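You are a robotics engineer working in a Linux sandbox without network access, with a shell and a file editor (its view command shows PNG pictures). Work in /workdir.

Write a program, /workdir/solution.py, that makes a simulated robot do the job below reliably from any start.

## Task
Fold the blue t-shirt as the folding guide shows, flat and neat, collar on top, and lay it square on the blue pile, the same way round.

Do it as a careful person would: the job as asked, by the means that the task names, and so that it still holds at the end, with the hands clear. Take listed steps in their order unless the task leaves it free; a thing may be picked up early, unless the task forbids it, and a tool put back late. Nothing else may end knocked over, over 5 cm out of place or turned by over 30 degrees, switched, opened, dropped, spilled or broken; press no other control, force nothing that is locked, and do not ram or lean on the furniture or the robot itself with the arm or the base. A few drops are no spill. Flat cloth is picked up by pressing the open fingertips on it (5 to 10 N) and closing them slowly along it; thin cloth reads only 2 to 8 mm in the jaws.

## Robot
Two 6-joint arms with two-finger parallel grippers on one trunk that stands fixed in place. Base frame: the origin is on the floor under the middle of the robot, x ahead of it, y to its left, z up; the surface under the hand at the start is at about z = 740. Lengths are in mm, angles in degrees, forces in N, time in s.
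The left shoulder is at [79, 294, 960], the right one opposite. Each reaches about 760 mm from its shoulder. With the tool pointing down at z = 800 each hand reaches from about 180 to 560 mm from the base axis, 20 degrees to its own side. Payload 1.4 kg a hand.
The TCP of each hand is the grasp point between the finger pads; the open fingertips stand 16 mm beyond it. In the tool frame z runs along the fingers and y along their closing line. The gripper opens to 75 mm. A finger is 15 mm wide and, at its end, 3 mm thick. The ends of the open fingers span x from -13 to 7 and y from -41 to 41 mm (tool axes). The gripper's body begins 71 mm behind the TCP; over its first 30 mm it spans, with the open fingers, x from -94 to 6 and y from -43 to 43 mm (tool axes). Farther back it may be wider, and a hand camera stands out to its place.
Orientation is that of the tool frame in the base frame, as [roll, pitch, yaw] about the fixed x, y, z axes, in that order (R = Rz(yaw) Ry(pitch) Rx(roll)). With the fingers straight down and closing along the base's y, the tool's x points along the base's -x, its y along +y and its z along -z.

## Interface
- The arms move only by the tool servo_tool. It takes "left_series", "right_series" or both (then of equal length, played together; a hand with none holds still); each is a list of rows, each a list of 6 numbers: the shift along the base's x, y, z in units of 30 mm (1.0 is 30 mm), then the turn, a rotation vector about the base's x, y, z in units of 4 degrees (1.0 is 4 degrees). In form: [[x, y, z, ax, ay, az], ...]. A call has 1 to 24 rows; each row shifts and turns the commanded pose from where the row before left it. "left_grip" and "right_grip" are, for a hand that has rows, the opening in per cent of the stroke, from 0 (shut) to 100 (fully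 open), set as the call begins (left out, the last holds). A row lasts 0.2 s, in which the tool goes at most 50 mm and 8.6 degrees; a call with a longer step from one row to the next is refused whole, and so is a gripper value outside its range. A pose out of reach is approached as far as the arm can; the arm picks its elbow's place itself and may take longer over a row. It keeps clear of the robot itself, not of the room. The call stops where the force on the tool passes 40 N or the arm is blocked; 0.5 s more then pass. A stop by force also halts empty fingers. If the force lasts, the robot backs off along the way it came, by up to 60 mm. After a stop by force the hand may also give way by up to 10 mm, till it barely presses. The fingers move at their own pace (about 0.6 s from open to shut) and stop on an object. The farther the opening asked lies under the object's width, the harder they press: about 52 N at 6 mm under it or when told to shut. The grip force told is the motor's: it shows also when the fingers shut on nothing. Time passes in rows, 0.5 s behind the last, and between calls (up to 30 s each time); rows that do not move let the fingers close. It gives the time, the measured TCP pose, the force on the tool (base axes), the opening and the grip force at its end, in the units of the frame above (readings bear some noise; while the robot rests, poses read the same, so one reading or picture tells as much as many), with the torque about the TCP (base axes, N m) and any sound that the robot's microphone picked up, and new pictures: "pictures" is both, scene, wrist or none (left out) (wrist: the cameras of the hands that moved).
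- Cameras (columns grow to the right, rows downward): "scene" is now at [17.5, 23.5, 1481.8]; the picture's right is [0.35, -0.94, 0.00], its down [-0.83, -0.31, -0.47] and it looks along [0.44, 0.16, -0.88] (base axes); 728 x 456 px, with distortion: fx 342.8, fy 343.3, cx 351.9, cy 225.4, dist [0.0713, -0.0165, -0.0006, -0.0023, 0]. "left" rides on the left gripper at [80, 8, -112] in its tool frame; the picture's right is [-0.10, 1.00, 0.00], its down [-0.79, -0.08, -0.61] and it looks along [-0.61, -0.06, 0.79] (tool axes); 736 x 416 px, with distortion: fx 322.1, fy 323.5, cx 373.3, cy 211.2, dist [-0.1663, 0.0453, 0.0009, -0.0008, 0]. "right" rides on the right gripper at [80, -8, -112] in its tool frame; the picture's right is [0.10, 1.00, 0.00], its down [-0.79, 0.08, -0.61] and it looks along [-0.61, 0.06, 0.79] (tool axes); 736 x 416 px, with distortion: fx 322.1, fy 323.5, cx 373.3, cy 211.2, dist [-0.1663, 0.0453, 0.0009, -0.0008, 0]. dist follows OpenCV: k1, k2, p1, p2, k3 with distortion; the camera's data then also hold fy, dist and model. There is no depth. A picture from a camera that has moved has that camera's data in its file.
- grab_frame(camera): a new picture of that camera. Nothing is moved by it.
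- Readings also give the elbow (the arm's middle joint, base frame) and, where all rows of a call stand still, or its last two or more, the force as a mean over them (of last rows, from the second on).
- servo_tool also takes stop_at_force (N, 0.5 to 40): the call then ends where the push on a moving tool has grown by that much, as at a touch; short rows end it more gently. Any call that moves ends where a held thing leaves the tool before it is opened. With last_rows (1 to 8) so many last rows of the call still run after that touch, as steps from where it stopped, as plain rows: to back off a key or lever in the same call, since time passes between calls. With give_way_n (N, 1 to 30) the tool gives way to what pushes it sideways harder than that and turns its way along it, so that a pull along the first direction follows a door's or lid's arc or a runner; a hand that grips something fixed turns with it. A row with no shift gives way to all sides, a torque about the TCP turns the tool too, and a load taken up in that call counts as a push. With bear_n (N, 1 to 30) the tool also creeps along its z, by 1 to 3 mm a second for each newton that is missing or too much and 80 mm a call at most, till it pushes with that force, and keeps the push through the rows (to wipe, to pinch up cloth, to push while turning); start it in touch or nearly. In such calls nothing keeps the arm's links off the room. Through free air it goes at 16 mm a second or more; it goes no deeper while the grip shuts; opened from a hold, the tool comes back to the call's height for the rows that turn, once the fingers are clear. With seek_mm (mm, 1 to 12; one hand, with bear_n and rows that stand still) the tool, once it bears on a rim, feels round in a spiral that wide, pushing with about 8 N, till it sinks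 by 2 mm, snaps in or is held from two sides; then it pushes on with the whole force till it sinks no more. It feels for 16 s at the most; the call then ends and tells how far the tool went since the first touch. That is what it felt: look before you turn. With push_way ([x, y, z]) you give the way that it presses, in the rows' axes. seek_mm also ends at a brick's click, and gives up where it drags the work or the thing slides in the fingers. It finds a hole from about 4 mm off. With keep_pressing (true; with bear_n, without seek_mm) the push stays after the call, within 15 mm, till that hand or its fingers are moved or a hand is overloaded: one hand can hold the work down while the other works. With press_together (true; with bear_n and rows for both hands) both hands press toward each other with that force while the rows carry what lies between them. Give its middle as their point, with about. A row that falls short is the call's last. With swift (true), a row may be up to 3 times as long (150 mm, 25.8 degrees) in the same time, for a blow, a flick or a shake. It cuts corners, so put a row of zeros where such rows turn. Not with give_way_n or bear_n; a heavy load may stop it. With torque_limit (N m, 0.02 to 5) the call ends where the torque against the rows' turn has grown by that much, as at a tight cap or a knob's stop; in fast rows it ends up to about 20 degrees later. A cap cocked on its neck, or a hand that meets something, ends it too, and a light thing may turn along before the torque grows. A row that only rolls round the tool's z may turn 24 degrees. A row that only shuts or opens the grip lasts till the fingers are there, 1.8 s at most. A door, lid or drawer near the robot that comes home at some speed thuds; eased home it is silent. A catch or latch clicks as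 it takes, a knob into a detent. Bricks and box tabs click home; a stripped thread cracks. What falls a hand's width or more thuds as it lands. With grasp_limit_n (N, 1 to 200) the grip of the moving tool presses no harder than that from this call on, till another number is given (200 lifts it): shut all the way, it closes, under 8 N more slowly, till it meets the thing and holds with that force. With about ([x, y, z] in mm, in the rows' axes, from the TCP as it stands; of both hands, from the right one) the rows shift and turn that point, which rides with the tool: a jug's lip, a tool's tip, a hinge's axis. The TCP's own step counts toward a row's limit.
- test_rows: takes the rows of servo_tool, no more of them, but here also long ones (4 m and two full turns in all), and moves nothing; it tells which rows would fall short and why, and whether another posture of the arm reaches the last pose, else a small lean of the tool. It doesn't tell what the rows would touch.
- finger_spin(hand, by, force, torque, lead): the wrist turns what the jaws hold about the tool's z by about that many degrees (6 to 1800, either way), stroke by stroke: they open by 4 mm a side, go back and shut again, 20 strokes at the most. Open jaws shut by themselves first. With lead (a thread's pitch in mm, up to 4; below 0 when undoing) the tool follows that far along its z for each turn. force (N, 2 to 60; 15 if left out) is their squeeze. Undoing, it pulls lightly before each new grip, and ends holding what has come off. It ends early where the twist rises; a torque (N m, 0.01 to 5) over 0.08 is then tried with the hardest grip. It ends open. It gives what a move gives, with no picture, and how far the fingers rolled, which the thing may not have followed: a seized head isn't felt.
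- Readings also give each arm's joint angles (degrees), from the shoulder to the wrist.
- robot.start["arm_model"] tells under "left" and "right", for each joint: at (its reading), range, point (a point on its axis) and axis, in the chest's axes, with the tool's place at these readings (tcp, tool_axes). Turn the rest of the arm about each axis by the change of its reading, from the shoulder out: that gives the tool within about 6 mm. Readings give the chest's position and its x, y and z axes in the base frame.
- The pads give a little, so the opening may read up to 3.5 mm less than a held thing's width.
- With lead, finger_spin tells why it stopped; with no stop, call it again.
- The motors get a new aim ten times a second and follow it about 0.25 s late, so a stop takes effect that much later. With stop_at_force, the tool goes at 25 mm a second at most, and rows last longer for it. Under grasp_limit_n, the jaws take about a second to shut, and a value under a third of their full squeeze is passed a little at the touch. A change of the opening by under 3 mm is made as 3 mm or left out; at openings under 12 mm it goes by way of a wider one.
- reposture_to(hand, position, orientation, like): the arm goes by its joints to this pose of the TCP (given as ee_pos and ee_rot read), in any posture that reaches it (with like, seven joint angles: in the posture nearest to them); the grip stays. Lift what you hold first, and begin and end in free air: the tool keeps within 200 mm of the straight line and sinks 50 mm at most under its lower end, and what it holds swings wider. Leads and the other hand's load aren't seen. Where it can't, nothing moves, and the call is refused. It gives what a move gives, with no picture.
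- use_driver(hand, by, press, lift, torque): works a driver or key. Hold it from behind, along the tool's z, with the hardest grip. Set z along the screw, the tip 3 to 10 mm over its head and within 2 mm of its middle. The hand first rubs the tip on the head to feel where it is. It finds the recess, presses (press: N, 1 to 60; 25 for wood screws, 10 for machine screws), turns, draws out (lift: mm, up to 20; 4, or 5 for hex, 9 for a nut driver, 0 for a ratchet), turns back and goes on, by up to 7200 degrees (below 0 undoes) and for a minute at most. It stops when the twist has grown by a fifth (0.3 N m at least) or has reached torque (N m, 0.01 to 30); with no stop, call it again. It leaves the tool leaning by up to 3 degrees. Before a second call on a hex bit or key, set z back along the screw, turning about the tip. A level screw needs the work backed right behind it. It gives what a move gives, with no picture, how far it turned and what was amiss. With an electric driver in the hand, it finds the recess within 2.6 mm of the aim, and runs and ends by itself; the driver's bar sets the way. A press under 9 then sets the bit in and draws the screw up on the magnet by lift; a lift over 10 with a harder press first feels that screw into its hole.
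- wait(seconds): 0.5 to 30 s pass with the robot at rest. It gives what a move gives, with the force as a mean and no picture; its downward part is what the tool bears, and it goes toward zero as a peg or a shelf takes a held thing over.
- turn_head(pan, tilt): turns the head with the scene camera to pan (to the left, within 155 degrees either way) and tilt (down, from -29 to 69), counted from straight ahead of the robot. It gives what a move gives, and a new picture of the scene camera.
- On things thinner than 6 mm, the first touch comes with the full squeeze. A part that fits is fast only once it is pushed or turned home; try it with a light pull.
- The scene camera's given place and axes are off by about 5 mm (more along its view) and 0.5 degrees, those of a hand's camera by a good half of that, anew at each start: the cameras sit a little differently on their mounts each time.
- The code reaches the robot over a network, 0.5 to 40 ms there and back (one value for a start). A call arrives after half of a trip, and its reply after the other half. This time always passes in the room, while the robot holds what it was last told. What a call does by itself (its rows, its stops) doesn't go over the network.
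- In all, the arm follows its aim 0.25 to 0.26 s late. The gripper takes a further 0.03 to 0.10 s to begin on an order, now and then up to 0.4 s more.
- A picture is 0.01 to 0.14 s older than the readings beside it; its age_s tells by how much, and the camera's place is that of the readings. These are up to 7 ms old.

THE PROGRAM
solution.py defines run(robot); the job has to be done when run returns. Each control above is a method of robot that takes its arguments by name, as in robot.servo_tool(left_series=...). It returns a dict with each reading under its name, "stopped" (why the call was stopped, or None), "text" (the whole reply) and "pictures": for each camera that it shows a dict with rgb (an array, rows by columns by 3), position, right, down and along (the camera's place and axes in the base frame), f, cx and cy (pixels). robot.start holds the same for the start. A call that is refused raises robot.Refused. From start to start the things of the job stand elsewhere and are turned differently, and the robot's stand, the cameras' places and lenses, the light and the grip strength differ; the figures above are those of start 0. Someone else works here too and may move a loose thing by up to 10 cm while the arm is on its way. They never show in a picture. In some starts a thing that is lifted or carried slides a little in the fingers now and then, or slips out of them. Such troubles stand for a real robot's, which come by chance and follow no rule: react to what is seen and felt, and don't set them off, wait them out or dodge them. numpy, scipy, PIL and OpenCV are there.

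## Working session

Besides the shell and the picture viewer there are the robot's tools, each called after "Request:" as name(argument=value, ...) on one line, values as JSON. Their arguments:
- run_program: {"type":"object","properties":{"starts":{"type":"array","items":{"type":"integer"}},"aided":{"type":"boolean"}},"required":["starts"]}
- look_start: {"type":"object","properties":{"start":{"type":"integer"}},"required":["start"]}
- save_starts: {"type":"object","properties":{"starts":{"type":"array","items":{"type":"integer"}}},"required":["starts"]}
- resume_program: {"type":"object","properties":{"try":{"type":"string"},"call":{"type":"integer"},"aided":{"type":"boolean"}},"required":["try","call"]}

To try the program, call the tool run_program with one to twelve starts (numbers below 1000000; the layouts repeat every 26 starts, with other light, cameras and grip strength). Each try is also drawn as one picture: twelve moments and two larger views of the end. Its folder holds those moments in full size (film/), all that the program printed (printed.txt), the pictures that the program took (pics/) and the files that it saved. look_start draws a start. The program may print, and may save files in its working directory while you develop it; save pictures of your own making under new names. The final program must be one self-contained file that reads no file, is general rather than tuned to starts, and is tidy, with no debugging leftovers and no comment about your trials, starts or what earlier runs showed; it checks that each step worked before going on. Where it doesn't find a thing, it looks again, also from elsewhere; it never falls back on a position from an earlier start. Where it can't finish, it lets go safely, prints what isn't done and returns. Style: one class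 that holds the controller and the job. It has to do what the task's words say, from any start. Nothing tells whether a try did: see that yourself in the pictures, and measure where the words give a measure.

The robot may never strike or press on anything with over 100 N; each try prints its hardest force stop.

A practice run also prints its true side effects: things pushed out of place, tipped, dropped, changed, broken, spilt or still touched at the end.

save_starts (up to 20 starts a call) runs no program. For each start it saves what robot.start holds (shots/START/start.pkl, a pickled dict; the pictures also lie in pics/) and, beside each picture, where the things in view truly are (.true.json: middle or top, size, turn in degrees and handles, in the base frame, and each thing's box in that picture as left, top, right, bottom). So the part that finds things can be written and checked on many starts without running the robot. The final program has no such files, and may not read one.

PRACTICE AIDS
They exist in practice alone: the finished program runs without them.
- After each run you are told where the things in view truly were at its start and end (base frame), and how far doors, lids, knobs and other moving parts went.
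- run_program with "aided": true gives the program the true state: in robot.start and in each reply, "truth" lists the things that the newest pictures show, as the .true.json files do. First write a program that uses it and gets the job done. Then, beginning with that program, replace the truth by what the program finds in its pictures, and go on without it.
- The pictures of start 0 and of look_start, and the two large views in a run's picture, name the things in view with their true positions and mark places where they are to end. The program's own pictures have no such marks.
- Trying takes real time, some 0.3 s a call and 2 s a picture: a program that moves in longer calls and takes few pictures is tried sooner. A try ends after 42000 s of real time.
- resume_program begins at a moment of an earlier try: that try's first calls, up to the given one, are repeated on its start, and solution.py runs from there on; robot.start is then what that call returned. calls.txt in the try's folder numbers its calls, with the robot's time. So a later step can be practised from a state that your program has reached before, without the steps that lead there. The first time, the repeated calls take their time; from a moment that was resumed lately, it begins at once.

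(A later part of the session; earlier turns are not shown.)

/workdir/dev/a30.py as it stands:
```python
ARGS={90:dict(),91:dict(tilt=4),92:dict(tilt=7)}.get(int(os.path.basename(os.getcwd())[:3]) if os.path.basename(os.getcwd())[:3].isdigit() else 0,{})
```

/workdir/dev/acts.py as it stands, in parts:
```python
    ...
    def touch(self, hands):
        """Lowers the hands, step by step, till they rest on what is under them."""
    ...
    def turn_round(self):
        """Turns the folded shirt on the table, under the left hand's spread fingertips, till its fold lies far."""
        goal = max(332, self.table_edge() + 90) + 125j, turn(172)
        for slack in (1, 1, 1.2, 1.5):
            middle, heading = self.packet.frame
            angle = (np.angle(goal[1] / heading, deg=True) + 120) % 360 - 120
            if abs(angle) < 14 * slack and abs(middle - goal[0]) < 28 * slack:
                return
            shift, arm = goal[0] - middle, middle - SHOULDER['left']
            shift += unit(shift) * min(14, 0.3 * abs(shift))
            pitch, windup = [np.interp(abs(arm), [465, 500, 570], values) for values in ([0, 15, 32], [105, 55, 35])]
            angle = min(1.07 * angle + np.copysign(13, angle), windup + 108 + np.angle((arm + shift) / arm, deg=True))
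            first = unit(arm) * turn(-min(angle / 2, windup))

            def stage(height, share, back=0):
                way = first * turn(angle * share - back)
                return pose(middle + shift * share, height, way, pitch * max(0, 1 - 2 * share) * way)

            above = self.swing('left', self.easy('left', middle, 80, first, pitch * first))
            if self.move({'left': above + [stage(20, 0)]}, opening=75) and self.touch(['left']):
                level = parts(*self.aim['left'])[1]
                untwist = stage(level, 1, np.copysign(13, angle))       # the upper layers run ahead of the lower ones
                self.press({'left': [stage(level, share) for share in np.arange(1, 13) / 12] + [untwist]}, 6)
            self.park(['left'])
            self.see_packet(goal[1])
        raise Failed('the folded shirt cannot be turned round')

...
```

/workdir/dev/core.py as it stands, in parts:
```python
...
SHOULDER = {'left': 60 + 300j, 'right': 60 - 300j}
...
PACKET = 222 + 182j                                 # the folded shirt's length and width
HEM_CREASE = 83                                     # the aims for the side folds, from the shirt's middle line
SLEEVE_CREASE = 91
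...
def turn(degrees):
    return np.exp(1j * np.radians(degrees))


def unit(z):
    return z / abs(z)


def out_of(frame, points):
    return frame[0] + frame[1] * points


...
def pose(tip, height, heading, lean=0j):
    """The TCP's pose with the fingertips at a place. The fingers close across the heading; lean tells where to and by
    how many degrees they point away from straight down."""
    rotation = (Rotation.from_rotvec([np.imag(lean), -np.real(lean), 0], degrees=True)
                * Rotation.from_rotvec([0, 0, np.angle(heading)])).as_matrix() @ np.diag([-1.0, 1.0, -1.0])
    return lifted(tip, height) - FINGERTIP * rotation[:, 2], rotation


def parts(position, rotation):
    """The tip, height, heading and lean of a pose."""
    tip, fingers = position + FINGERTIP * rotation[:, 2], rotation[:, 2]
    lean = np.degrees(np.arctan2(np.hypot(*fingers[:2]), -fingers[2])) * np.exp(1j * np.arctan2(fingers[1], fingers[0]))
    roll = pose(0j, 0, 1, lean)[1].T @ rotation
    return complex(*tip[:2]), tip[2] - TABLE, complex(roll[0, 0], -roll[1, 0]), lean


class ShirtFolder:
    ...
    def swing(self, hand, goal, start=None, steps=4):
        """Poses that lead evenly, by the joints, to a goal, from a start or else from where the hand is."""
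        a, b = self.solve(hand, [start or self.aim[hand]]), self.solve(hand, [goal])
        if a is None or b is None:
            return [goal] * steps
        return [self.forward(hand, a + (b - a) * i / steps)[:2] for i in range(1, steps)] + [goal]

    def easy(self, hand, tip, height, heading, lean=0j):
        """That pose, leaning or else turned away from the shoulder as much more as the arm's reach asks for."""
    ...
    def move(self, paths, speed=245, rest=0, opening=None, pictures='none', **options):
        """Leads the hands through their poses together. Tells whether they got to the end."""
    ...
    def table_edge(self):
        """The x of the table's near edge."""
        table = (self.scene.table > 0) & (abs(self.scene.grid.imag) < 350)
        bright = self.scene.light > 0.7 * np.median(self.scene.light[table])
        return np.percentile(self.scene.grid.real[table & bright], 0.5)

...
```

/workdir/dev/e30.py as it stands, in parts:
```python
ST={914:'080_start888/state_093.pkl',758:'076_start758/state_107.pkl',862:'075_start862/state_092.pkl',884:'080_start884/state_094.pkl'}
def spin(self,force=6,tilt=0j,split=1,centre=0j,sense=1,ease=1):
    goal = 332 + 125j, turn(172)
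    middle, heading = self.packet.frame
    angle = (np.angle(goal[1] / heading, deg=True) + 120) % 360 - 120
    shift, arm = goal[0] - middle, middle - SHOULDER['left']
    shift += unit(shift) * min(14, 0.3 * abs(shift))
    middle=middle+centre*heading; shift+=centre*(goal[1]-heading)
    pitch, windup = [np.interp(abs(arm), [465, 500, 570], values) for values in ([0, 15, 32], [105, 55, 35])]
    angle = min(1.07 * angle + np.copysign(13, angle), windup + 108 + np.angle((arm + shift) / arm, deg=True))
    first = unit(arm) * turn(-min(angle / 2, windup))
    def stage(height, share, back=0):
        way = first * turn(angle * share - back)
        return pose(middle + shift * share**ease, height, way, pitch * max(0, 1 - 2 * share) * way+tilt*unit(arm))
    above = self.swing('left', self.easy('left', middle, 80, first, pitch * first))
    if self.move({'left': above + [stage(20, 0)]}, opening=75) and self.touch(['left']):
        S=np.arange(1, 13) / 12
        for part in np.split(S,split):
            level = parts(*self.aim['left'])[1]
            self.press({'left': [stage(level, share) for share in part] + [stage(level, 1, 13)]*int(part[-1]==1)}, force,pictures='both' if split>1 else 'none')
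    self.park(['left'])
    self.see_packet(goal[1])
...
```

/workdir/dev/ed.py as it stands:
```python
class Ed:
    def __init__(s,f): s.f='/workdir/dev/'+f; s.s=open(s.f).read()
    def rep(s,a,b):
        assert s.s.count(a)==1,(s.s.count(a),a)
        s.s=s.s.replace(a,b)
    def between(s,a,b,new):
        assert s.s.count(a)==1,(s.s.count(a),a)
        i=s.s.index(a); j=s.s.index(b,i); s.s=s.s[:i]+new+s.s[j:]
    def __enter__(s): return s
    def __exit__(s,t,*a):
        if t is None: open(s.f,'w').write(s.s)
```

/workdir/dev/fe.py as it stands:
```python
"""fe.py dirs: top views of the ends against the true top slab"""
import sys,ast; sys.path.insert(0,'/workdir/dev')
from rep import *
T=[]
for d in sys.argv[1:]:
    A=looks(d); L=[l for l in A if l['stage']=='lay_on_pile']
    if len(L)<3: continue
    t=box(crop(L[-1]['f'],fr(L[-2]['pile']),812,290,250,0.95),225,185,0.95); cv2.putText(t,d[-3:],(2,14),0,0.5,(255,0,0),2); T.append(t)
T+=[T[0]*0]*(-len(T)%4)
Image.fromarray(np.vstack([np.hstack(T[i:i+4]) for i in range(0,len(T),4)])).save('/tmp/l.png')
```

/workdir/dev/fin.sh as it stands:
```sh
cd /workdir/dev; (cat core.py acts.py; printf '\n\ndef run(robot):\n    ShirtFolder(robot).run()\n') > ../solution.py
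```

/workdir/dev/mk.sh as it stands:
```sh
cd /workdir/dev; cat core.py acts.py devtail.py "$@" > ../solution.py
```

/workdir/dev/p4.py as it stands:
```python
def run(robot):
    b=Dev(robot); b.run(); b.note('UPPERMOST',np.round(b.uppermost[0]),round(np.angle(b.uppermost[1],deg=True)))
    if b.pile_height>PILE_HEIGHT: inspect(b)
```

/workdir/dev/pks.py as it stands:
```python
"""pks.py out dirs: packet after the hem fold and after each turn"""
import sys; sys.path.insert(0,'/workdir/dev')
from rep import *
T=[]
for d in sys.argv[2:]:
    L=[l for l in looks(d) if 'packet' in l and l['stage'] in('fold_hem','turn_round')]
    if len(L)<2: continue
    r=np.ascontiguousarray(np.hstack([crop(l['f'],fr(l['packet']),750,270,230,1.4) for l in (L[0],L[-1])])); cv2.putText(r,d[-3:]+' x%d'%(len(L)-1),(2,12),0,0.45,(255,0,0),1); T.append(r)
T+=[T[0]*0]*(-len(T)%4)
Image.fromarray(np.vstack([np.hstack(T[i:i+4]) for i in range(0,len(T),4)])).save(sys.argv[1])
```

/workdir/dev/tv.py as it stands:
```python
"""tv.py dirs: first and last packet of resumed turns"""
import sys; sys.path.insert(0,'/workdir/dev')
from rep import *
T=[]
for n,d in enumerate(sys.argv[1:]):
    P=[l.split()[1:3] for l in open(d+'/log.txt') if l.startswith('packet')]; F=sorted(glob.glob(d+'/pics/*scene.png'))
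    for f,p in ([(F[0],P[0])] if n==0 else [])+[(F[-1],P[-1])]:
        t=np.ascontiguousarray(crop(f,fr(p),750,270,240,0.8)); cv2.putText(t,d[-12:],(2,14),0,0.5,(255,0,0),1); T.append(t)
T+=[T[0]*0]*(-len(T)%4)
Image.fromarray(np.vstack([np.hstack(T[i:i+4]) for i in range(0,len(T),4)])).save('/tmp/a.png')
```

View /tmp/a.png

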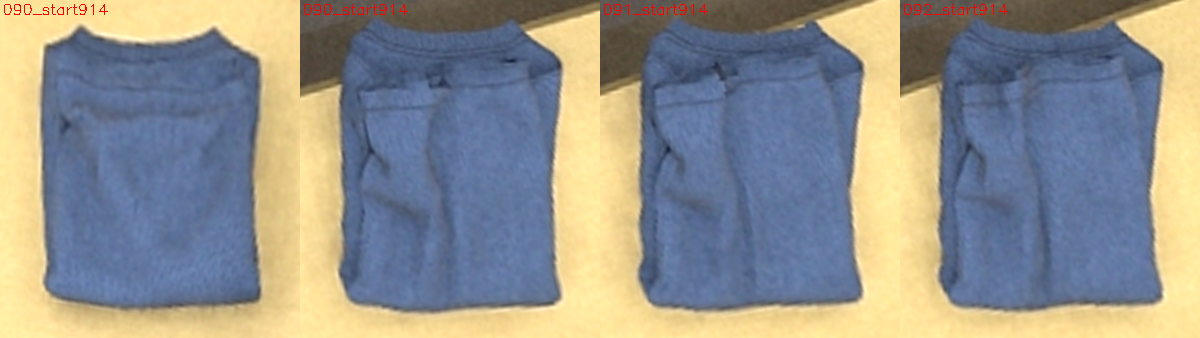

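```bash
cd /workdir/dev && python3 - <<'EOF'
s=open('e30.py').read()
s=s.replace("sense=1,ease=1)","sense=1,ease=1,un=13,n=12)").replace("S=np.arange(1, 13) / 12","S=np.arange(1, n+1) / n").replace("stage(level, 1, 13)","stage(level, 1, un)")
open('e30.py','w').write(s)
open('a30.py','w').write("ARGS={93:dict(un=38,tilt=2),94:dict(n=66,split=3,tilt=2),95:dict(force=12,tilt=2)}.get(int(os.path.basename(os.getcwd())[:3]) if os.path.basename(os.getcwd())[:3].isdigit() else 0,{})\n")
EOF
sh mk.sh e30.py a30.py
```

```text
(no output)
```

Request:
resume_program(try="083_start914", call=92, aided=true)

```text
start 914: the program ran to its end; ended at 144 s after 14 calls; force stops 0; side effects: none; picture: runs/093_start914/film.png
truly, at the start (base frame, mm): blue t-shirt middle [510.0, 69.0, 742.0], its own corners (two of the hem, then the upper outer ends) [[289.0, -112.0, 742.0], [268.0, 220.0, 742.0], [608.0, 328.0, 743.0], [639.0, -176.0, 743.0]], the middle of its top edge [712.0, 81.0, 742.0], 100% lying open; folded blue t-shirt middle [449.0, -331.0, 792.0], turned -65.0 degrees; folded blue t-shirt middle [455.0, -340.0, 771.0], turned -64.0 degrees; folded blue t-shirt middle [458.0, -331.0, 750.0], turned -67.0 degrees
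truly, at the end (base frame, mm): blue t-shirt middle [344.0, 148.0, 753.0], its own corners (two of the hem, then the upper outer ends) [[267.0, 206.0, 743.0], [255.0, 182.0, 747.0], [365.0, 169.0, 755.0], [304.0, 124.0, 763.0]], the middle of its top edge [248.0, 220.0, 742.0], 26% lying open; folded blue t-shirt middle [449.0, -331.0, 792.0], turned -65.0 degrees; folded blue t-shirt middle [455.0, -340.0, 771.0], turned -64.0 degrees; folded blue t-shirt middle [458.0, -331.0, 750.0], turned -67.0 degrees
```

Request:
resume_program(try="083_start914", call=92, aided=true)

```text
start 914: the program ran to its end; ended at 152 s after 15 calls; force stops 0; side effects: none; picture: runs/094_start914/film.png
truly, at the start (base frame, mm): blue t-shirt middle [510.0, 69.0, 742.0], its own corners (two of the hem, then the upper outer ends) [[289.0, -112.0, 742.0], [268.0, 220.0, 742.0], [608.0, 328.0, 743.0], [639.0, -176.0, 743.0]], the middle of its top edge [712.0, 81.0, 742.0], 100% lying open; folded blue t-shirt middle [449.0, -331.0, 792.0], turned -65.0 degrees; folded blue t-shirt middle [455.0, -340.0, 771.0], turned -64.0 degrees; folded blue t-shirt middle [458.0, -331.0, 750.0], turned -67.0 degrees
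truly, at the end (base frame, mm): blue t-shirt middle [341.0, 154.0, 753.0], its own corners (two of the hem, then the upper outer ends) [[247.0, 178.0, 743.0], [245.0, 155.0, 745.0], [352.0, 181.0, 756.0], [312.0, 118.0, 764.0]], the middle of its top edge [225.0, 185.0, 739.0], 26% lying open; folded blue t-shirt middle [449.0, -331.0, 792.0], turned -65.0 degrees; folded blue t-shirt middle [455.0, -340.0, 771.0], turned -64.0 degrees; folded blue t-shirt middle [458.0, -331.0, 750.0], turned -67.0 degrees
```

Request:
resume_program(try="083_start914", call=92, aided=true)

```text
start 914: the program ran to its end; ended at 143 s after 14 calls; force stops 0; side effects: none; picture: runs/095_start914/film.png
truly, at the start (base frame, mm): blue t-shirt middle [510.0, 69.0, 742.0], its own corners (two of the hem, then the upper outer ends) [[289.0, -112.0, 742.0], [268.0, 220.0, 742.0], [608.0, 328.0, 743.0], [639.0, -176.0, 743.0]], the middle of its top edge [712.0, 81.0, 742.0], 100% lying open; folded blue t-shirt middle [449.0, -331.0, 792.0], turned -65.0 degrees; folded blue t-shirt middle [455.0, -340.0, 771.0], turned -64.0 degrees; folded blue t-shirt middle [458.0, -331.0, 750.0], turned -67.0 degrees
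truly, at the end (base frame, mm): blue t-shirt middle [341.0, 148.0, 753.0], its own corners (two of the hem, then the upper outer ends) [[248.0, 176.0, 744.0], [245.0, 157.0, 746.0], [353.0, 175.0, 756.0], [313.0, 114.0, 764.0]], the middle of its top edge [227.0, 185.0, 740.0], 26% lying open; folded blue t-shirt middle [449.0, -331.0, 792.0], turned -65.0 degrees; folded blue t-shirt middle [455.0, -340.0, 771.0], turned -64.0 degrees; folded blue t-shirt middle [458.0, -331.0, 750.0], turned -67.0 degrees
```

```bash
cd /workdir/dev && sh fin.sh; grep ARGS ../runs/09[3-5]_*/log.txt; python3 tu.py ../runs/09[3-5]_* 2>/dev/null; python3 tv.py ../runs/09[3-5]_*
```

```text
../runs/093_start914/log.txt:ARGS {'un': 38, 'tilt': 2}
../runs/094_start914/log.txt:ARGS {'n': 66, 'split': 3, 'tilt': 2}
../runs/095_start914/log.txt:ARGS {'force': 12, 'tilt': 2}
 3.7 r 447  F0  7.4 cop   14  F1  6.3 cop  -28  to 145 n 1 093_start914
 3.7 r 447  F0  6.9 cop   15  F1  7.2 cop  -21  to 166 n 1 094_start914
 4.2 r 447  F0  6.3 cop   14  F1 13.1 cop  -15  to 163 n 1 095_start914
[ 1.     nan -0.89 -0.5   0.99  0.85  0.39   nan -0.5  -0.85] mean 3.9
```

View /tmp/a.png

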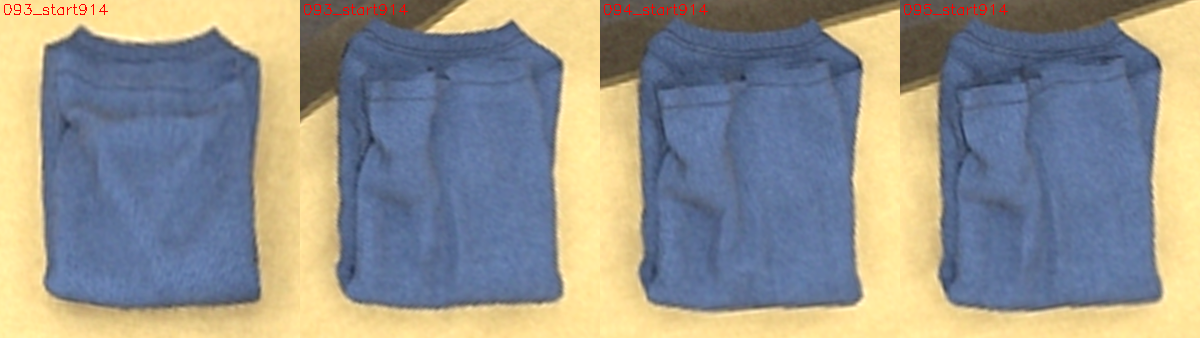

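```bash
cd /workdir/dev && python3 - <<'EOF'
open('a30.py','w').write("ARGS={96:dict(centre=-12j),97:dict(centre=-22-12j),98:dict(centre=-22+0j),99:dict(centre=-38+0j)}.get(int(os.path.basename(os.getcwd())[:3]) if os.path.basename(os.getcwd())[:3].isdigit() else 0,{})\n")
EOF
sh mk.sh e30.py a30.py
```

```text
(no output)
```

Request:
resume_program(try="083_start914", call=92, aided=true)

```text
start 914: the program ran to its end; ended at 143 s after 14 calls; force stops 0; side effects: none; picture: runs/096_start914/film.png
truly, at the start (base frame, mm): blue t-shirt middle [510.0, 69.0, 742.0], its own corners (two of the hem, then the upper outer ends) [[289.0, -112.0, 742.0], [268.0, 220.0, 742.0], [608.0, 328.0, 743.0], [639.0, -176.0, 743.0]], the middle of its top edge [712.0, 81.0, 742.0], 100% lying open; folded blue t-shirt middle [449.0, -331.0, 792.0], turned -65.0 degrees; folded blue t-shirt middle [455.0, -340.0, 771.0], turned -64.0 degrees; folded blue t-shirt middle [458.0, -331.0, 750.0], turned -67.0 degrees
truly, at the end (base frame, mm): blue t-shirt middle [343.0, 149.0, 753.0], its own corners (two of the hem, then the upper outer ends) [[249.0, 179.0, 744.0], [255.0, 163.0, 749.0], [362.0, 173.0, 757.0], [309.0, 116.0, 758.0]], the middle of its top edge [238.0, 204.0, 742.0], 26% lying open; folded blue t-shirt middle [449.0, -331.0, 792.0], turned -65.0 degrees; folded blue t-shirt middle [455.0, -340.0, 771.0], turned -64.0 degrees; folded blue t-shirt middle [458.0, -331.0, 750.0], turned -67.0 degrees
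```

Request:
resume_program(try="083_start914", call=92, aided=true)

```text
start 914: the program ran to its end; ended at 143 s after 14 calls; force stops 0; side effects: none; picture: runs/097_start914/film.png
truly, at the start (base frame, mm): blue t-shirt middle [510.0, 69.0, 742.0], its own corners (two of the hem, then the upper outer ends) [[289.0, -112.0, 742.0], [268.0, 220.0, 742.0], [608.0, 328.0, 743.0], [639.0, -176.0, 743.0]], the middle of its top edge [712.0, 81.0, 742.0], 100% lying open; folded blue t-shirt middle [449.0, -331.0, 792.0], turned -65.0 degrees; folded blue t-shirt middle [455.0, -340.0, 771.0], turned -64.0 degrees; folded blue t-shirt middle [458.0, -331.0, 750.0], turned -67.0 degrees
truly, at the end (base frame, mm): blue t-shirt middle [331.0, 150.0, 753.0], its own corners (two of the hem, then the upper outer ends) [[239.0, 175.0, 744.0], [238.0, 162.0, 748.0], [341.0, 176.0, 754.0], [303.0, 113.0, 762.0]], the middle of its top edge [217.0, 182.0, 734.0], 26% lying open; folded blue t-shirt middle [449.0, -331.0, 792.0], turned -65.0 degrees; folded blue t-shirt middle [455.0, -340.0, 771.0], turned -64.0 degrees; folded blue t-shirt middle [458.0, -331.0, 750.0], turned -67.0 degrees
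```

Request:
resume_program(try="075_start862", call=92, aided=true)

```text
start 862: the program ran to its end; ended at 140 s after 12 calls; force stops 0; side effects: none; picture: runs/098_start862/film.png
truly, at the start (base frame, mm): blue t-shirt middle [510.0, 69.0, 742.0], its own corners (two of the hem, then the upper outer ends) [[289.0, -112.0, 742.0], [268.0, 220.0, 742.0], [608.0, 328.0, 743.0], [639.0, -176.0, 743.0]], the middle of its top edge [712.0, 81.0, 742.0], 100% lying open; folded blue t-shirt middle [449.0, -331.0, 792.0], turned -65.0 degrees; folded blue t-shirt middle [455.0, -340.0, 771.0], turned -64.0 degrees; folded blue t-shirt middle [458.0, -331.0, 750.0], turned -67.0 degrees
truly, at the end (base frame, mm): blue t-shirt middle [321.0, 128.0, 753.0], its own corners (two of the hem, then the upper outer ends) [[229.0, 154.0, 740.0], [206.0, 115.0, 737.0], [331.0, 142.0, 754.0], [303.0, 72.0, 761.0]], the middle of its top edge [211.0, 137.0, 726.0], 26% lying open; folded blue t-shirt middle [449.0, -331.0, 792.0], turned -65.0 degrees; folded blue t-shirt middle [455.0, -340.0, 771.0], turned -64.0 degrees; folded blue t-shirt middle [458.0, -331.0, 750.0], turned -67.0 degrees
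```

Request:
resume_program(try="075_start862", call=92, aided=true)

```text
start 862: the program ran to its end; ended at 140 s after 12 calls; force stops 0; side effects: none; picture: runs/099_start862/film.png
truly, at the start (base frame, mm): blue t-shirt middle [510.0, 69.0, 742.0], its own corners (two of the hem, then the upper outer ends) [[289.0, -112.0, 742.0], [268.0, 220.0, 742.0], [608.0, 328.0, 743.0], [639.0, -176.0, 743.0]], the middle of its top edge [712.0, 81.0, 742.0], 100% lying open; folded blue t-shirt middle [449.0, -331.0, 792.0], turned -65.0 degrees; folded blue t-shirt middle [455.0, -340.0, 771.0], turned -64.0 degrees; folded blue t-shirt middle [458.0, -331.0, 750.0], turned -67.0 degrees
truly, at the end (base frame, mm): blue t-shirt middle [316.0, 125.0, 753.0], its own corners (two of the hem, then the upper outer ends) [[221.0, 148.0, 739.0], [202.0, 106.0, 737.0], [325.0, 139.0, 752.0], [302.0, 68.0, 762.0]], the middle of its top edge [209.0, 128.0, 720.0], 26% lying open; folded blue t-shirt middle [449.0, -331.0, 792.0], turned -65.0 degrees; folded blue t-shirt middle [455.0, -340.0, 771.0], turned -64.0 degrees; folded blue t-shirt middle [458.0, -331.0, 750.0], turned -67.0 degrees
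```

```bash
cd /workdir/dev && sh fin.sh; grep ARGS ../runs/09[6-9]_*/log.txt; python3 tu.py ../runs/09[6-9]_* 2>/dev/null; grep -h ^packet ../runs/09[6-9]_*/log.txt; python3 tv.py ../runs/09[6-9]_*
```

```text
../runs/096_start914/log.txt:ARGS {'centre': (-0-12j)}
../runs/097_start914/log.txt:ARGS {'centre': (-22-12j)}
../runs/098_start862/log.txt:ARGS {'centre': (-22+0j)}
../runs/099_start862/log.txt:ARGS {'centre': (-38+0j)}
 3.0 r 454  F0  5.2 cop   15  F1  7.9 cop  -34  to 173 n 1 098_start862
 3.7 r 454  F0  6.2 cop   19  F1  6.9 cop  -33  to 177 n 1 099_start862
 4.9 r 447  F0  8.4 cop   20  F1  9.8 cop  -22  to 165 n 1 097_start914
 9.2 r 447  F0  7.7 cop   19  F1  9.5 cop  -33  to 154 n 1 096_start914
[ 1.   -0.77  0.63  0.47  0.64 -0.02 -0.94   nan  0.47  0.02] mean 5.2
packet 435,55 1deg (212+170j)
packet 336,162 154deg (220+172j)
packet 435,55 1deg (212+170j)
packet 321,159 165deg (224+173j)
packet 435,43 -2deg (208+183j)
packet 320,120 173deg (220+182j)
packet 435,43 -2deg (208+183j)
packet 315,116 177deg (218+182j)
```

View /tmp/a.png

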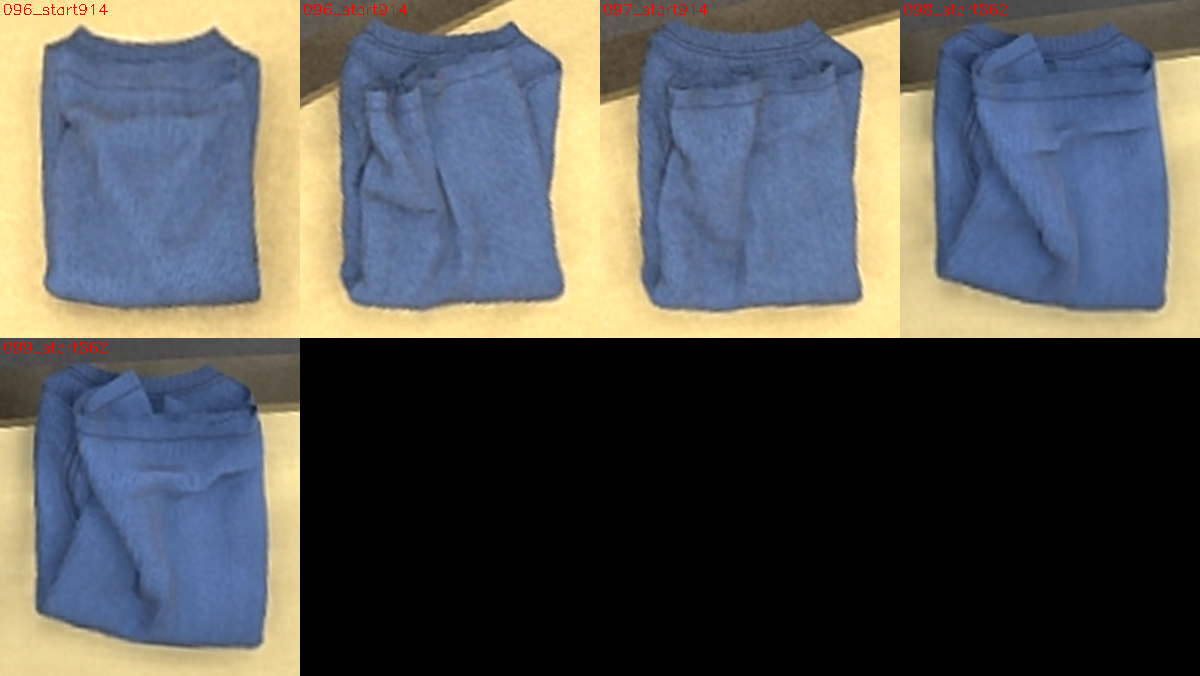

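```bash
cd /workdir/dev && cat > /tmp/ed4.py <<'EOF'
from ed import Ed
with Ed('core.py') as e:
    e.rep('''HEM_CREASE = 83 ''','''PIVOT = -22 + 7j                                    # where on it a hand takes all its layers along best
HEM_CREASE = 83 ''')
with Ed('acts.py') as e:
    e.between('''        goal = max(332, self.table_edge() + 90)''','''                level = parts(*self.aim['left'])[1]''','''        goal = max(353, self.table_edge() + 111) + 115j, turn(172)
        for slack in (1, 1, 1.2, 1.5):
            pivot, heading = out_of(self.packet.frame, PIVOT), self.packet.frame[1]
            angle = (np.angle(goal[1] / heading, deg=True) + 120) % 360 - 120
            if abs(angle) < 14 * slack and abs(pivot - goal[0]) < 28 * slack:
                return
            shift, arm = goal[0] - pivot, pivot - SHOULDER['left']
            shift += unit(shift) * min(10, 0.3 * abs(shift))
            pitch, windup = [np.interp(abs(arm), [465, 500, 570], values) for values in ([0, 15, 32], [105, 55, 35])]
            angle = min(1.04 * angle + np.copysign(13, angle), windup + 108 + np.angle((arm + shift) / arm, deg=True))
            first = unit(arm) * turn(-min(angle / 2, windup))

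            def stage(height, share, back=0):
                way = first * turn(angle * share - back)
                return pose(pivot + shift * share, height, way, pitch * max(0, 1 - 2 * share) * way)

            above = self.swing('left', self.easy('left', pivot, 80, first, pitch * first))
            if self.move({'left': above + [stage(20, 0)]}, opening=75) and self.touch(['left']):
''')
EOF
PYTHONPATH=. python3 /tmp/ed4.py; awk 'length>120' core.py acts.py; cp acts.py acts_v14.py; cp core.py core_v14.py; sh mk.sh p4.py; python3 -c "import ast;ast.parse(open('/workdir/solution.py').read())"; sed -n '/def turn_round/,/cannot be turned/p' acts.py | grep -c middle
```

```text
0
```

Request:
run_program(starts=[914,758,862,884,780,906,900,903,898,918,919,920], aided=true)

```text
start 914: the program ran to its end; ended at 230 s after 169 calls; force stops 0; side effects: none; picture: runs/100_start914/film.png
truly, at the start (base frame, mm): blue t-shirt middle [510.0, 69.0, 742.0], its own corners (two of the hem, then the upper outer ends) [[289.0, -112.0, 742.0], [268.0, 220.0, 742.0], [608.0, 328.0, 743.0], [639.0, -176.0, 743.0]], the middle of its top edge [712.0, 81.0, 742.0], 100% lying open; folded blue t-shirt middle [449.0, -331.0, 792.0], turned -65.0 degrees; folded blue t-shirt middle [455.0, -340.0, 771.0], turned -64.0 degrees; folded blue t-shirt middle [458.0, -331.0, 750.0], turned -67.0 degrees
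truly, at the end (base frame, mm): blue t-shirt middle [447.0, -323.0, 815.0], its own corners (two of the hem, then the upper outer ends) [[519.0, -263.0, 813.0], [537.0, -326.0, 809.0], [476.0, -287.0, 822.0], [526.0, -316.0, 811.0]], the middle of its top edge [562.0, -294.0, 803.0], 29% lying open; folded blue t-shirt middle [449.0, -315.0, 792.0], turned -70.0 degrees; folded blue t-shirt middle [455.0, -321.0, 771.0], turned -68.0 degrees; folded blue t-shirt middle [459.0, -317.0, 750.0], turned -68.0 degrees

start 758: the program ran to its end; ended at 234 s after 179 calls; force stops 0; side effects: none; picture: runs/100_start758/film.png
truly, at the start (base frame, mm): blue t-shirt middle [510.0, 69.0, 742.0], its own corners (two of the hem, then the upper outer ends) [[289.0, -112.0, 742.0], [268.0, 220.0, 742.0], [608.0, 328.0, 743.0], [639.0, -176.0, 743.0]], the middle of its top edge [712.0, 81.0, 742.0], 100% lying open; folded blue t-shirt middle [449.0, -331.0, 792.0], turned -65.0 degrees; folded blue t-shirt middle [455.0, -340.0, 771.0], turned -64.0 degrees; folded blue t-shirt middle [458.0, -331.0, 750.0], turned -67.0 degrees
truly, at the end (base frame, mm): blue t-shirt middle [436.0, -337.0, 817.0], its own corners (two of the hem, then the upper outer ends) [[511.0, -243.0, 807.0], [533.0, -321.0, 809.0], [437.0, -296.0, 815.0], [496.0, -360.0, 818.0]], the middle of its top edge [538.0, -303.0, 804.0], 27% lying open; folded blue t-shirt middle [447.0, -323.0, 792.0], turned -66.0 degrees; folded blue t-shirt middle [452.0, -331.0, 771.0], turned -65.0 degrees; folded blue t-shirt middle [458.0, -327.0, 750.0], turned -66.0 degrees

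start 862: the program ran to its end; ended at 217 s after 161 calls; force stops 0; side effects: none; picture: runs/100_start862/film.png
truly, at the start (base frame, mm): blue t-shirt middle [510.0, 69.0, 742.0], its own corners (two of the hem, then the upper outer ends) [[289.0, -112.0, 742.0], [268.0, 220.0, 742.0], [608.0, 328.0, 743.0], [639.0, -176.0, 743.0]], the middle of its top edge [712.0, 81.0, 742.0], 100% lying open; folded blue t-shirt middle [449.0, -331.0, 792.0], turned -65.0 degrees; folded blue t-shirt middle [455.0, -340.0, 771.0], turned -64.0 degrees; folded blue t-shirt middle [458.0, -331.0, 750.0], turned -67.0 degrees
truly, at the end (base frame, mm): blue t-shirt middle [442.0, -339.0, 817.0], its own corners (two of the hem, then the upper outer ends) [[506.0, -255.0, 808.0], [520.0, -335.0, 816.0], [446.0, -298.0, 819.0], [515.0, -338.0, 814.0]], the middle of its top edge [555.0, -294.0, 804.0], 30% lying open; folded blue t-shirt middle [448.0, -328.0, 792.0], turned -66.0 degrees; folded blue t-shirt middle [454.0, -336.0, 771.0], turned -64.0 degrees; folded blue t-shirt middle [458.0, -331.0, 750.0], turned -64.0 degrees

start 884: the program ran to its end; ended at 228 s after 166 calls; force stops 0; side effects: none; picture: runs/100_start884/film.png
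truly, at the start (base frame, mm): blue t-shirt middle [562.0, 113.0, 742.0], its own corners (two of the hem, then the upper outer ends) [[316.0, -31.0, 742.0], [347.0, 300.0, 742.0], [699.0, 354.0, 743.0], [653.0, -148.0, 743.0]], the middle of its top edge [764.0, 95.0, 742.0], 100% lying open; folded blue t-shirt middle [414.0, -334.0, 792.0], turned -110.0 degrees; folded blue t-shirt middle [413.0, -345.0, 771.0], turned -109.0 degrees; folded blue t-shirt middle [420.0, -339.0, 750.0], turned -112.0 degrees
truly, at the end (base frame, mm): blue t-shirt middle [403.0, -329.0, 817.0], its own corners (two of the hem, then the upper outer ends) [[510.0, -318.0, 807.0], [456.0, -412.0, 812.0], [459.0, -291.0, 827.0], [417.0, -393.0, 822.0]], the middle of its top edge [518.0, -365.0, 804.0], 28% lying open; folded blue t-shirt middle [413.0, -332.0, 792.0], turned -111.0 degrees; folded blue t-shirt middle [413.0, -341.0, 771.0], turned -110.0 degrees; folded blue t-shirt middle [420.0, -339.0, 750.0], turned -110.0 degrees

start 780: the program ran to its end; ended at 239 s after 171 calls; force stops 0; side effects: none; picture: runs/100_start780/film.png
truly, at the start (base frame, mm): blue t-shirt middle [562.0, 113.0, 742.0], its own corners (two of the hem, then the upper outer ends) [[316.0, -31.0, 742.0], [347.0, 300.0, 742.0], [699.0, 354.0, 743.0], [653.0, -148.0, 743.0]], the middle of its top edge [764.0, 95.0, 742.0], 100% lying open; folded blue t-shirt middle [414.0, -334.0, 792.0], turned -110.0 degrees; folded blue t-shirt middle [413.0, -345.0, 771.0], turned -109.0 degrees; folded blue t-shirt middle [420.0, -339.0, 750.0], turned -112.0 degrees
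truly, at the end (base frame, mm): blue t-shirt middle [398.0, -323.0, 816.0], its own corners (two of the hem, then the upper outer ends) [[503.0, -327.0, 806.0], [447.0, -392.0, 810.0], [455.0, -304.0, 821.0], [400.0, -386.0, 820.0]], the middle of its top edge [513.0, -366.0, 804.0], 29% lying open; folded blue t-shirt middle [412.0, -329.0, 792.0], turned -113.0 degrees; folded blue t-shirt middle [412.0, -337.0, 771.0], turned -112.0 degrees; folded blue t-shirt middle [418.0, -336.0, 750.0], turned -112.0 degrees

start 906: the program ran to its end; ended at 220 s after 155 calls; force stops 0; side effects: none; picture: runs/100_start906/film.png
truly, at the start (base frame, mm): blue t-shirt middle [492.0, -5.0, 742.0], its own corners (two of the hem, then the upper outer ends) [[291.0, -208.0, 742.0], [235.0, 120.0, 742.0], [562.0, 263.0, 743.0], [647.0, -234.0, 743.0]], the middle of its top edge [691.0, 30.0, 742.0], 100% lying open; folded blue t-shirt middle [465.0, -432.0, 792.0], turned -125.0 degrees; folded blue t-shirt middle [462.0, -436.0, 771.0], turned -124.0 degrees; folded blue t-shirt middle [470.0, -435.0, 750.0], turned -127.0 degrees
truly, at the end (base frame, mm): blue t-shirt middle [456.0, -422.0, 817.0], its own corners (two of the hem, then the upper outer ends) [[549.0, -460.0, 807.0], [497.0, -514.0, 806.0], [518.0, -403.0, 821.0], [434.0, -495.0, 815.0]], the middle of its top edge [547.0, -499.0, 804.0], 28% lying open; folded blue t-shirt middle [466.0, -436.0, 792.0], turned -130.0 degrees; folded blue t-shirt middle [463.0, -439.0, 771.0], turned -128.0 degrees; folded blue t-shirt middle [467.0, -441.0, 750.0], turned -129.0 degrees

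start 900: the program ran to its end; ended at 227 s after 167 calls; force stops 1, the hardest at 45 N; side effects: none; picture: runs/100_start900/film.png
truly, at the start (base frame, mm): blue t-shirt middle [464.0, 58.0, 742.0], its own corners (two of the hem, then the upper outer ends) [[225.0, -100.0, 742.0], [238.0, 233.0, 742.0], [588.0, 305.0, 743.0], [568.0, -199.0, 743.0]], the middle of its top edge [666.0, 50.0, 742.0], 100% lying open; folded blue t-shirt middle [330.0, -466.0, 792.0], turned -81.0 degrees; folded blue t-shirt middle [336.0, -467.0, 771.0], turned -80.0 degrees; folded blue t-shirt middle [341.0, -461.0, 750.0], turned -83.0 degrees
truly, at the end (base frame, mm): blue t-shirt middle [297.0, -443.0, 817.0], its own corners (two of the hem, then the upper outer ends) [[374.0, -392.0, 807.0], [395.0, -483.0, 805.0], [357.0, -389.0, 821.0], [334.0, -484.0, 813.0]], the middle of its top edge [410.0, -404.0, 804.0], 28% lying open; folded blue t-shirt middle [321.0, -437.0, 792.0], turned -84.0 degrees; folded blue t-shirt middle [326.0, -433.0, 771.0], turned -84.0 degrees; folded blue t-shirt middle [332.0, -429.0, 750.0], turned -81.0 degrees

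start 903: the program ran to its end; ended at 290 s after 202 calls; force stops 0; side effects: none; picture: runs/100_start903/film.png
truly, at the start (base frame, mm): blue t-shirt middle [444.0, -82.0, 742.0], its own corners (two of the hem, then the upper outer ends) [[209.0, -244.0, 742.0], [215.0, 89.0, 742.0], [563.0, 168.0, 743.0], [553.0, -337.0, 743.0]], the middle of its top edge [646.0, -86.0, 742.0], 100% lying open; folded blue t-shirt middle [329.0, -523.0, 792.0], turned -119.0 degrees; folded blue t-shirt middle [327.0, -528.0, 771.0], turned -118.0 degrees; folded blue t-shirt middle [334.0, -524.0, 750.0], turned -121.0 degrees
truly, at the end (base frame, mm): blue t-shirt middle [323.0, -530.0, 815.0], its own corners (two of the hem, then the upper outer ends) [[425.0, -530.0, 808.0], [387.0, -610.0, 807.0], [378.0, -502.0, 821.0], [349.0, -590.0, 820.0]], the middle of its top edge [426.0, -575.0, 804.0], 28% lying open; folded blue t-shirt middle [335.0, -532.0, 792.0], turned -117.0 degrees; folded blue t-shirt middle [335.0, -537.0, 771.0], turned -116.0 degrees; folded blue t-shirt middle [338.0, -539.0, 750.0], turned -113.0 degrees

start 898: the program ran to its end; ended at 288 s after 198 calls; force stops 0; side effects: none; picture: runs/100_start898/film.png
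truly, at the start (base frame, mm): blue t-shirt middle [412.0, 140.0, 742.0], its own corners (two of the hem, then the upper outer ends) [[175.0, -19.0, 742.0], [186.0, 314.0, 742.0], [535.0, 388.0, 743.0], [519.0, -116.0, 743.0]], the middle of its top edge [615.0, 134.0, 742.0], 100% lying open; folded blue t-shirt middle [417.0, -363.0, 792.0], turned -76.0 degrees; folded blue t-shirt middle [424.0, -363.0, 771.0], turned -75.0 degrees; folded blue t-shirt middle [428.0, -356.0, 750.0], turned -78.0 degrees; folding guide middle [754.0, 229.0, 873.0], turned -78.0 degrees
truly, at the end (base frame, mm): blue t-shirt middle [394.0, -365.0, 819.0], its own corners (two of the hem, then the upper outer ends) [[423.0, -328.0, 824.0], [492.0, -393.0, 811.0], [441.0, -310.0, 825.0], [452.0, -412.0, 823.0]], the middle of its top edge [517.0, -353.0, 804.0], 27% lying open; folded blue t-shirt middle [419.0, -364.0, 792.0], turned -80.0 degrees; folded blue t-shirt middle [425.0, -363.0, 771.0], turned -79.0 degrees; folded blue t-shirt middle [431.0, -360.0, 750.0], turned -77.0 degrees

start 918: the program ran to its end; ended at 239 s after 169 calls; force stops 0; side effects: none; picture: runs/100_start918/film.png
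truly, at the start (base frame, mm): blue t-shirt middle [425.0, 12.0, 742.0], its own corners (two of the hem, then the upper outer ends) [[172.0, -121.0, 742.0], [219.0, 209.0, 742.0], [573.0, 245.0, 743.0], [503.0, -254.0, 743.0]], the middle of its top edge [625.0, -17.0, 742.0], 100% lying open; folded blue t-shirt middle [400.0, -483.0, 792.0], turned -119.0 degrees; folded blue t-shirt middle [398.0, -487.0, 771.0], turned -118.0 degrees; folded blue t-shirt middle [405.0, -483.0, 750.0], turned -120.0 degrees
truly, at the end (base frame, mm): blue t-shirt middle [381.0, -469.0, 817.0], its own corners (two of the hem, then the upper outer ends) [[461.0, -497.0, 807.0], [415.0, -532.0, 817.0], [458.0, -478.0, 823.0], [387.0, -529.0, 818.0]], the middle of its top edge [481.0, -541.0, 804.0], 29% lying open; folded blue t-shirt middle [398.0, -482.0, 792.0], turned -128.0 degrees; folded blue t-shirt middle [395.0, -485.0, 771.0], turned -127.0 degrees; folded blue t-shirt middle [399.0, -486.0, 750.0], turned -126.0 degrees

start 919: the program ran to its end; ended at 338 s after 239 calls; force stops 0; side effects: none; picture: runs/100_start919/film.png
truly, at the start (base frame, mm): blue t-shirt middle [496.0, -63.0, 742.0], its own corners (two of the hem, then the upper outer ends) [[271.0, -238.0, 742.0], [258.0, 94.0, 742.0], [600.0, 194.0, 743.0], [620.0, -311.0, 743.0]], the middle of its top edge [698.0, -55.0, 742.0], 100% lying open; folded blue t-shirt middle [330.0, -359.0, 792.0], turned -99.0 degrees; folded blue t-shirt middle [332.0, -368.0, 771.0], turned -98.0 degrees; folded blue t-shirt middle [338.0, -365.0, 750.0], turned -100.0 degrees
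truly, at the end (base frame, mm): blue t-shirt middle [312.0, -359.0, 815.0], its own corners (two of the hem, then the upper outer ends) [[414.0, -293.0, 807.0], [377.0, -423.0, 812.0], [354.0, -327.0, 814.0], [351.0, -413.0, 815.0]], the middle of its top edge [427.0, -386.0, 804.0], 30% lying open; folded blue t-shirt middle [327.0, -364.0, 792.0], turned -96.0 degrees; folded blue t-shirt middle [332.0, -370.0, 771.0], turned -95.0 degrees; folded blue t-shirt middle [339.0, -366.0, 750.0], turned -94.0 degrees

start 920: the program ran to its end; ended at 249 s after 172 calls; force stops 0; side effects: none; picture: runs/100_start920/film.png
truly, at the start (base frame, mm): blue t-shirt middle [424.0, 65.0, 742.0], its own corners (two of the hem, then the upper outer ends) [[218.0, -132.0, 742.0], [172.0, 198.0, 742.0], [503.0, 331.0, 743.0], [571.0, -169.0, 743.0]], the middle of its top edge [625.0, 93.0, 742.0], 100% lying open; folded blue t-shirt middle [292.0, -367.0, 792.0], turned -91.0 degrees; folded blue t-shirt middle [296.0, -374.0, 771.0], turned -89.0 degrees; folded blue t-shirt middle [301.0, -370.0, 750.0], turned -92.0 degrees
truly, at the end (base frame, mm): blue t-shirt middle [278.0, -362.0, 817.0], its own corners (two of the hem, then the upper outer ends) [[377.0, -318.0, 807.0], [342.0, -403.0, 807.0], [320.0, -313.0, 821.0], [329.0, -412.0, 812.0]], the middle of its top edge [400.0, -371.0, 804.0], 29% lying open; folded blue t-shirt middle [296.0, -365.0, 792.0], turned -93.0 degrees; folded blue t-shirt middle [300.0, -374.0, 771.0], turned -92.0 degrees; folded blue t-shirt middle [305.0, -372.0, 750.0], turned -92.0 degrees
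```

```bash
cd /workdir/dev && sh fin.sh; python3 score.py ../runs/100_*; cat ../runs/100_*/printed.txt; python3 tu.py ../runs/100_*; python3 fe.py ../runs/100_*; python3 pks.py /tmp/a.png ../runs/100_*
```

```text
100_start758 178 210x179 y  -6 rot   0 far -14 near  -3 L  -4 R  12 neck  -9 worst 14 top 838
100_start780 170 224x178 y   0 rot  -1 far   1 near   3 L  -4 R   0 neck   9 worst  9 top 836
100_start862 160 227x183 y  -8 rot   2 far   6 near  -7 L   2 R   9 neck  -9 worst  9 top 840
100_start884 165 228x174 y  -1 rot   4 far   4 near   0 L   2 R   0 neck   0 worst 10 top 840
100_start898 197 222x163 y   7 rot   1 far  -7 near   1 L  -1 R -19 neck -16 worst 21 top 842
100_start900 166 217x173 y  -3 rot   6 far -13 near   9 L   8 R  -2 neck  14 worst 14 top 848
100_start903 201 219x180 y  -3 rot   2 far  -4 near   0 L   5 R   3 neck   1 worst  5 top 836
100_start906 154 217x170 y   1 rot  -1 far  -2 near  -5 L  -5 R  -8 neck   4 worst 14 top 837
100_start914 168 227x179 y -12 rot   2 far   7 near  -8 L  -2 R  14 neck -10 worst 14 top 843
100_start918 168 227x177 y   0 rot   0 far  -3 near   5 L   1 R   1 neck   4 worst  7 top 841
100_start919 238 218x179 y   1 rot  -3 far  -3 near   7 L  -2 R   5 neck  -5 worst  7 top 839
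100_start920 171 219x179 y   2 rot   1 far  -1 near  -7 L   3 R  -4 neck  -4 worst  7 top 840
 1.0 r 542  F0  9.3 cop   18  F1  7.2 cop    2  to 156 n 2 100_start903
 1.1 r 499  F0  5.4 cop  -10  F1  7.7 cop   21  to 173 n 1 100_start906
 1.3 r 445  F0  7.7 cop   15  F1  8.0 cop   29  to 176 n 1 100_start920
 2.2 r 437  F0  6.9 cop  -34  F1  6.2 cop   19  to 162 n 1 100_start900
 2.7 r 400  F0  5.8 cop  -16  F1  3.3 cop  nan  to 182 n 2 100_start898
 3.0 r 527  F0  5.2 cop   36  F1  6.2 cop   14  to 157 n 2 100_start919
 4.2 r 468  F0  6.0 cop  -15  F1  6.5 cop   19  to 167 n 1 100_start918
 4.3 r 447  F0  5.8 cop   41  F1  6.8 cop  -36  to 156 n 2 100_start758
 4.3 r 411  F0  5.1 cop   28  F1  8.9 cop  -25  to 160 n 1 100_start884
 5.1 r 453  F0  5.6 cop   18  F1  8.2 cop  -31  to 159 n 1 100_start862
 5.8 r 443  F0  5.3 cop   13  F1  7.8 cop  -26  to 164 n 1 100_start914
 6.3 r 414  F0  5.7 cop   22  F1  7.0 cop  -19  to 158 n 2 100_start780
[ 1.   -0.49 -0.6   0.35  0.17 -0.75 -0.4   0.01  0.12  0.4 ] mean 3.4
```

View /tmp/l.png

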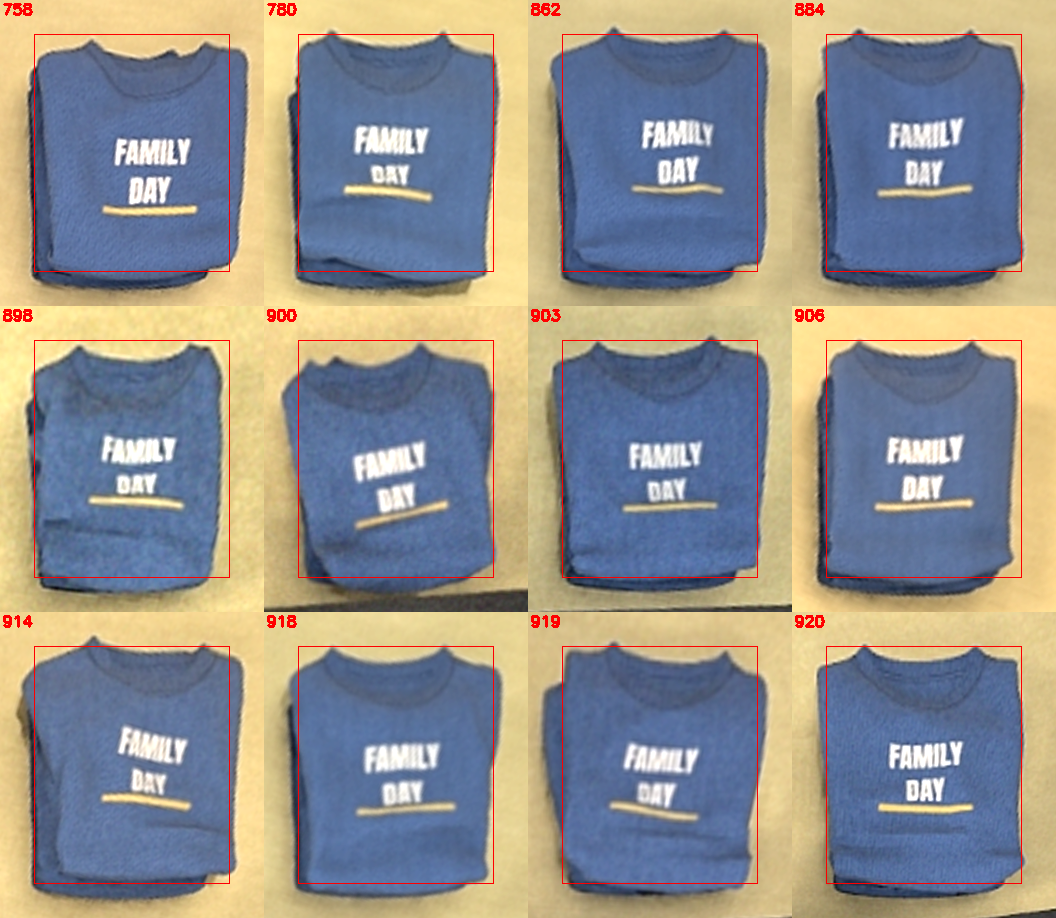

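```bash
cd /workdir/dev; tail -3 ../solution.py; grep -B6 -A3 -i "force on\|passed\|stopped" ../runs/100_start900/log.txt | grep -v look | cut -c1-190 | head -16; echo; sed -n '/STAGE fold_hem/,/STAGE turn_round/p' ../runs/100_start898/log.txt | grep -E "pinch.press|take_end|HEM|^shirt|^packet" | cut -c1-150
```

```text
def run(robot):
    ShirtFolder(robot).run()
158 touch r t 210.9 [306.2 -34.  752.7] off [-1.9  1.9 -2.1] F [-2.4, -1.0, 4.2] cop -33 w 74.9  
159 touch r t 211.6 [305.7 -34.2 752. ] off [-2.4  1.7 -0.8] F [-2.4, -0.7, 5.2] cop -40 w 74.9  
160 push r t 215.1 [ 289.9 -199.4  763.3] off [-1.8  2.5 -4.3] F [-2.0, -0.8, 1.1] cop - w 74.9  
161 push r t 215.8 [ 289.2 -200.3  759.4] off [-2.5  1.6 -4.2] F [-1.1, -1.8, 1.9] cop - w 74.9  
162 touch r t 216.5 [ 289.2 -200.9  758.5] off [-2.5  1.  -2.4] F [-0.7, 0.6, 4.2] cop -18 w 74.9  
163 touch r t 217.3 [ 289.7 -201.3  757.6] off [-2.   0.6 -1.3] F [-3.0, 1.6, 9.0] cop -35 w 74.9  
164 push r t 220.3 [ 298.3 -336.7  762. ] off [ 4.3  6.  -5.6] F [-4.7, 4.6, 17.9] cop -35 w 74.5 stopped in row 13 (right hand): the force on the tool passed its limit at 45 N (the readings
FELT [ 0.   0.  -1.6] False
165 park r t 224.6 [ 198.2 -604.6  948.6] off [-1.8 -4.6 -1.4] F [-1.1, 3.2, -1.5] cop - w 74.9  

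shirt 212,160 -3deg 0.76 ([68, 71, 78, 83, 84, 83, 81, 80, 78], [84, 89, 88, 90, 89, 87, 85, 81, 87])
shirt 241,164 -3deg 0.7 ([69, 73, 79, 84, 83, 83, 80, 80, 82], [83, 87, 87, 90, 89, 87, 84, 80, 87])
112 pinch.press l t 159.0 [279.3 228.1 761.3] off [ 2.5 -3.7 -1.4] F [-0.8, 0.3, 4.0] cop - w 4.1  
112 pinch.press r t 159.0 [268.8  97.4 760.1] off [0.5 5.6 0.7] F [-2.3, -3.7, 10.0] cop -10 w 3.1  
113 take_end l t 159.9 [277.1 229.5 789.2] off [ 0.5 -1.1  1.4] F [0.4, 0.7, -1.9] cop - w 2.0  
113 take_end r t 159.9 [268.1  93.  784.1] off [-0.3  0.7 -3.7] F [1.9, 2.2, -2.1] cop - w 2.7  
HEM left -1.5 skew 1.8
packet 431,149 -5deg (217+168j)
```

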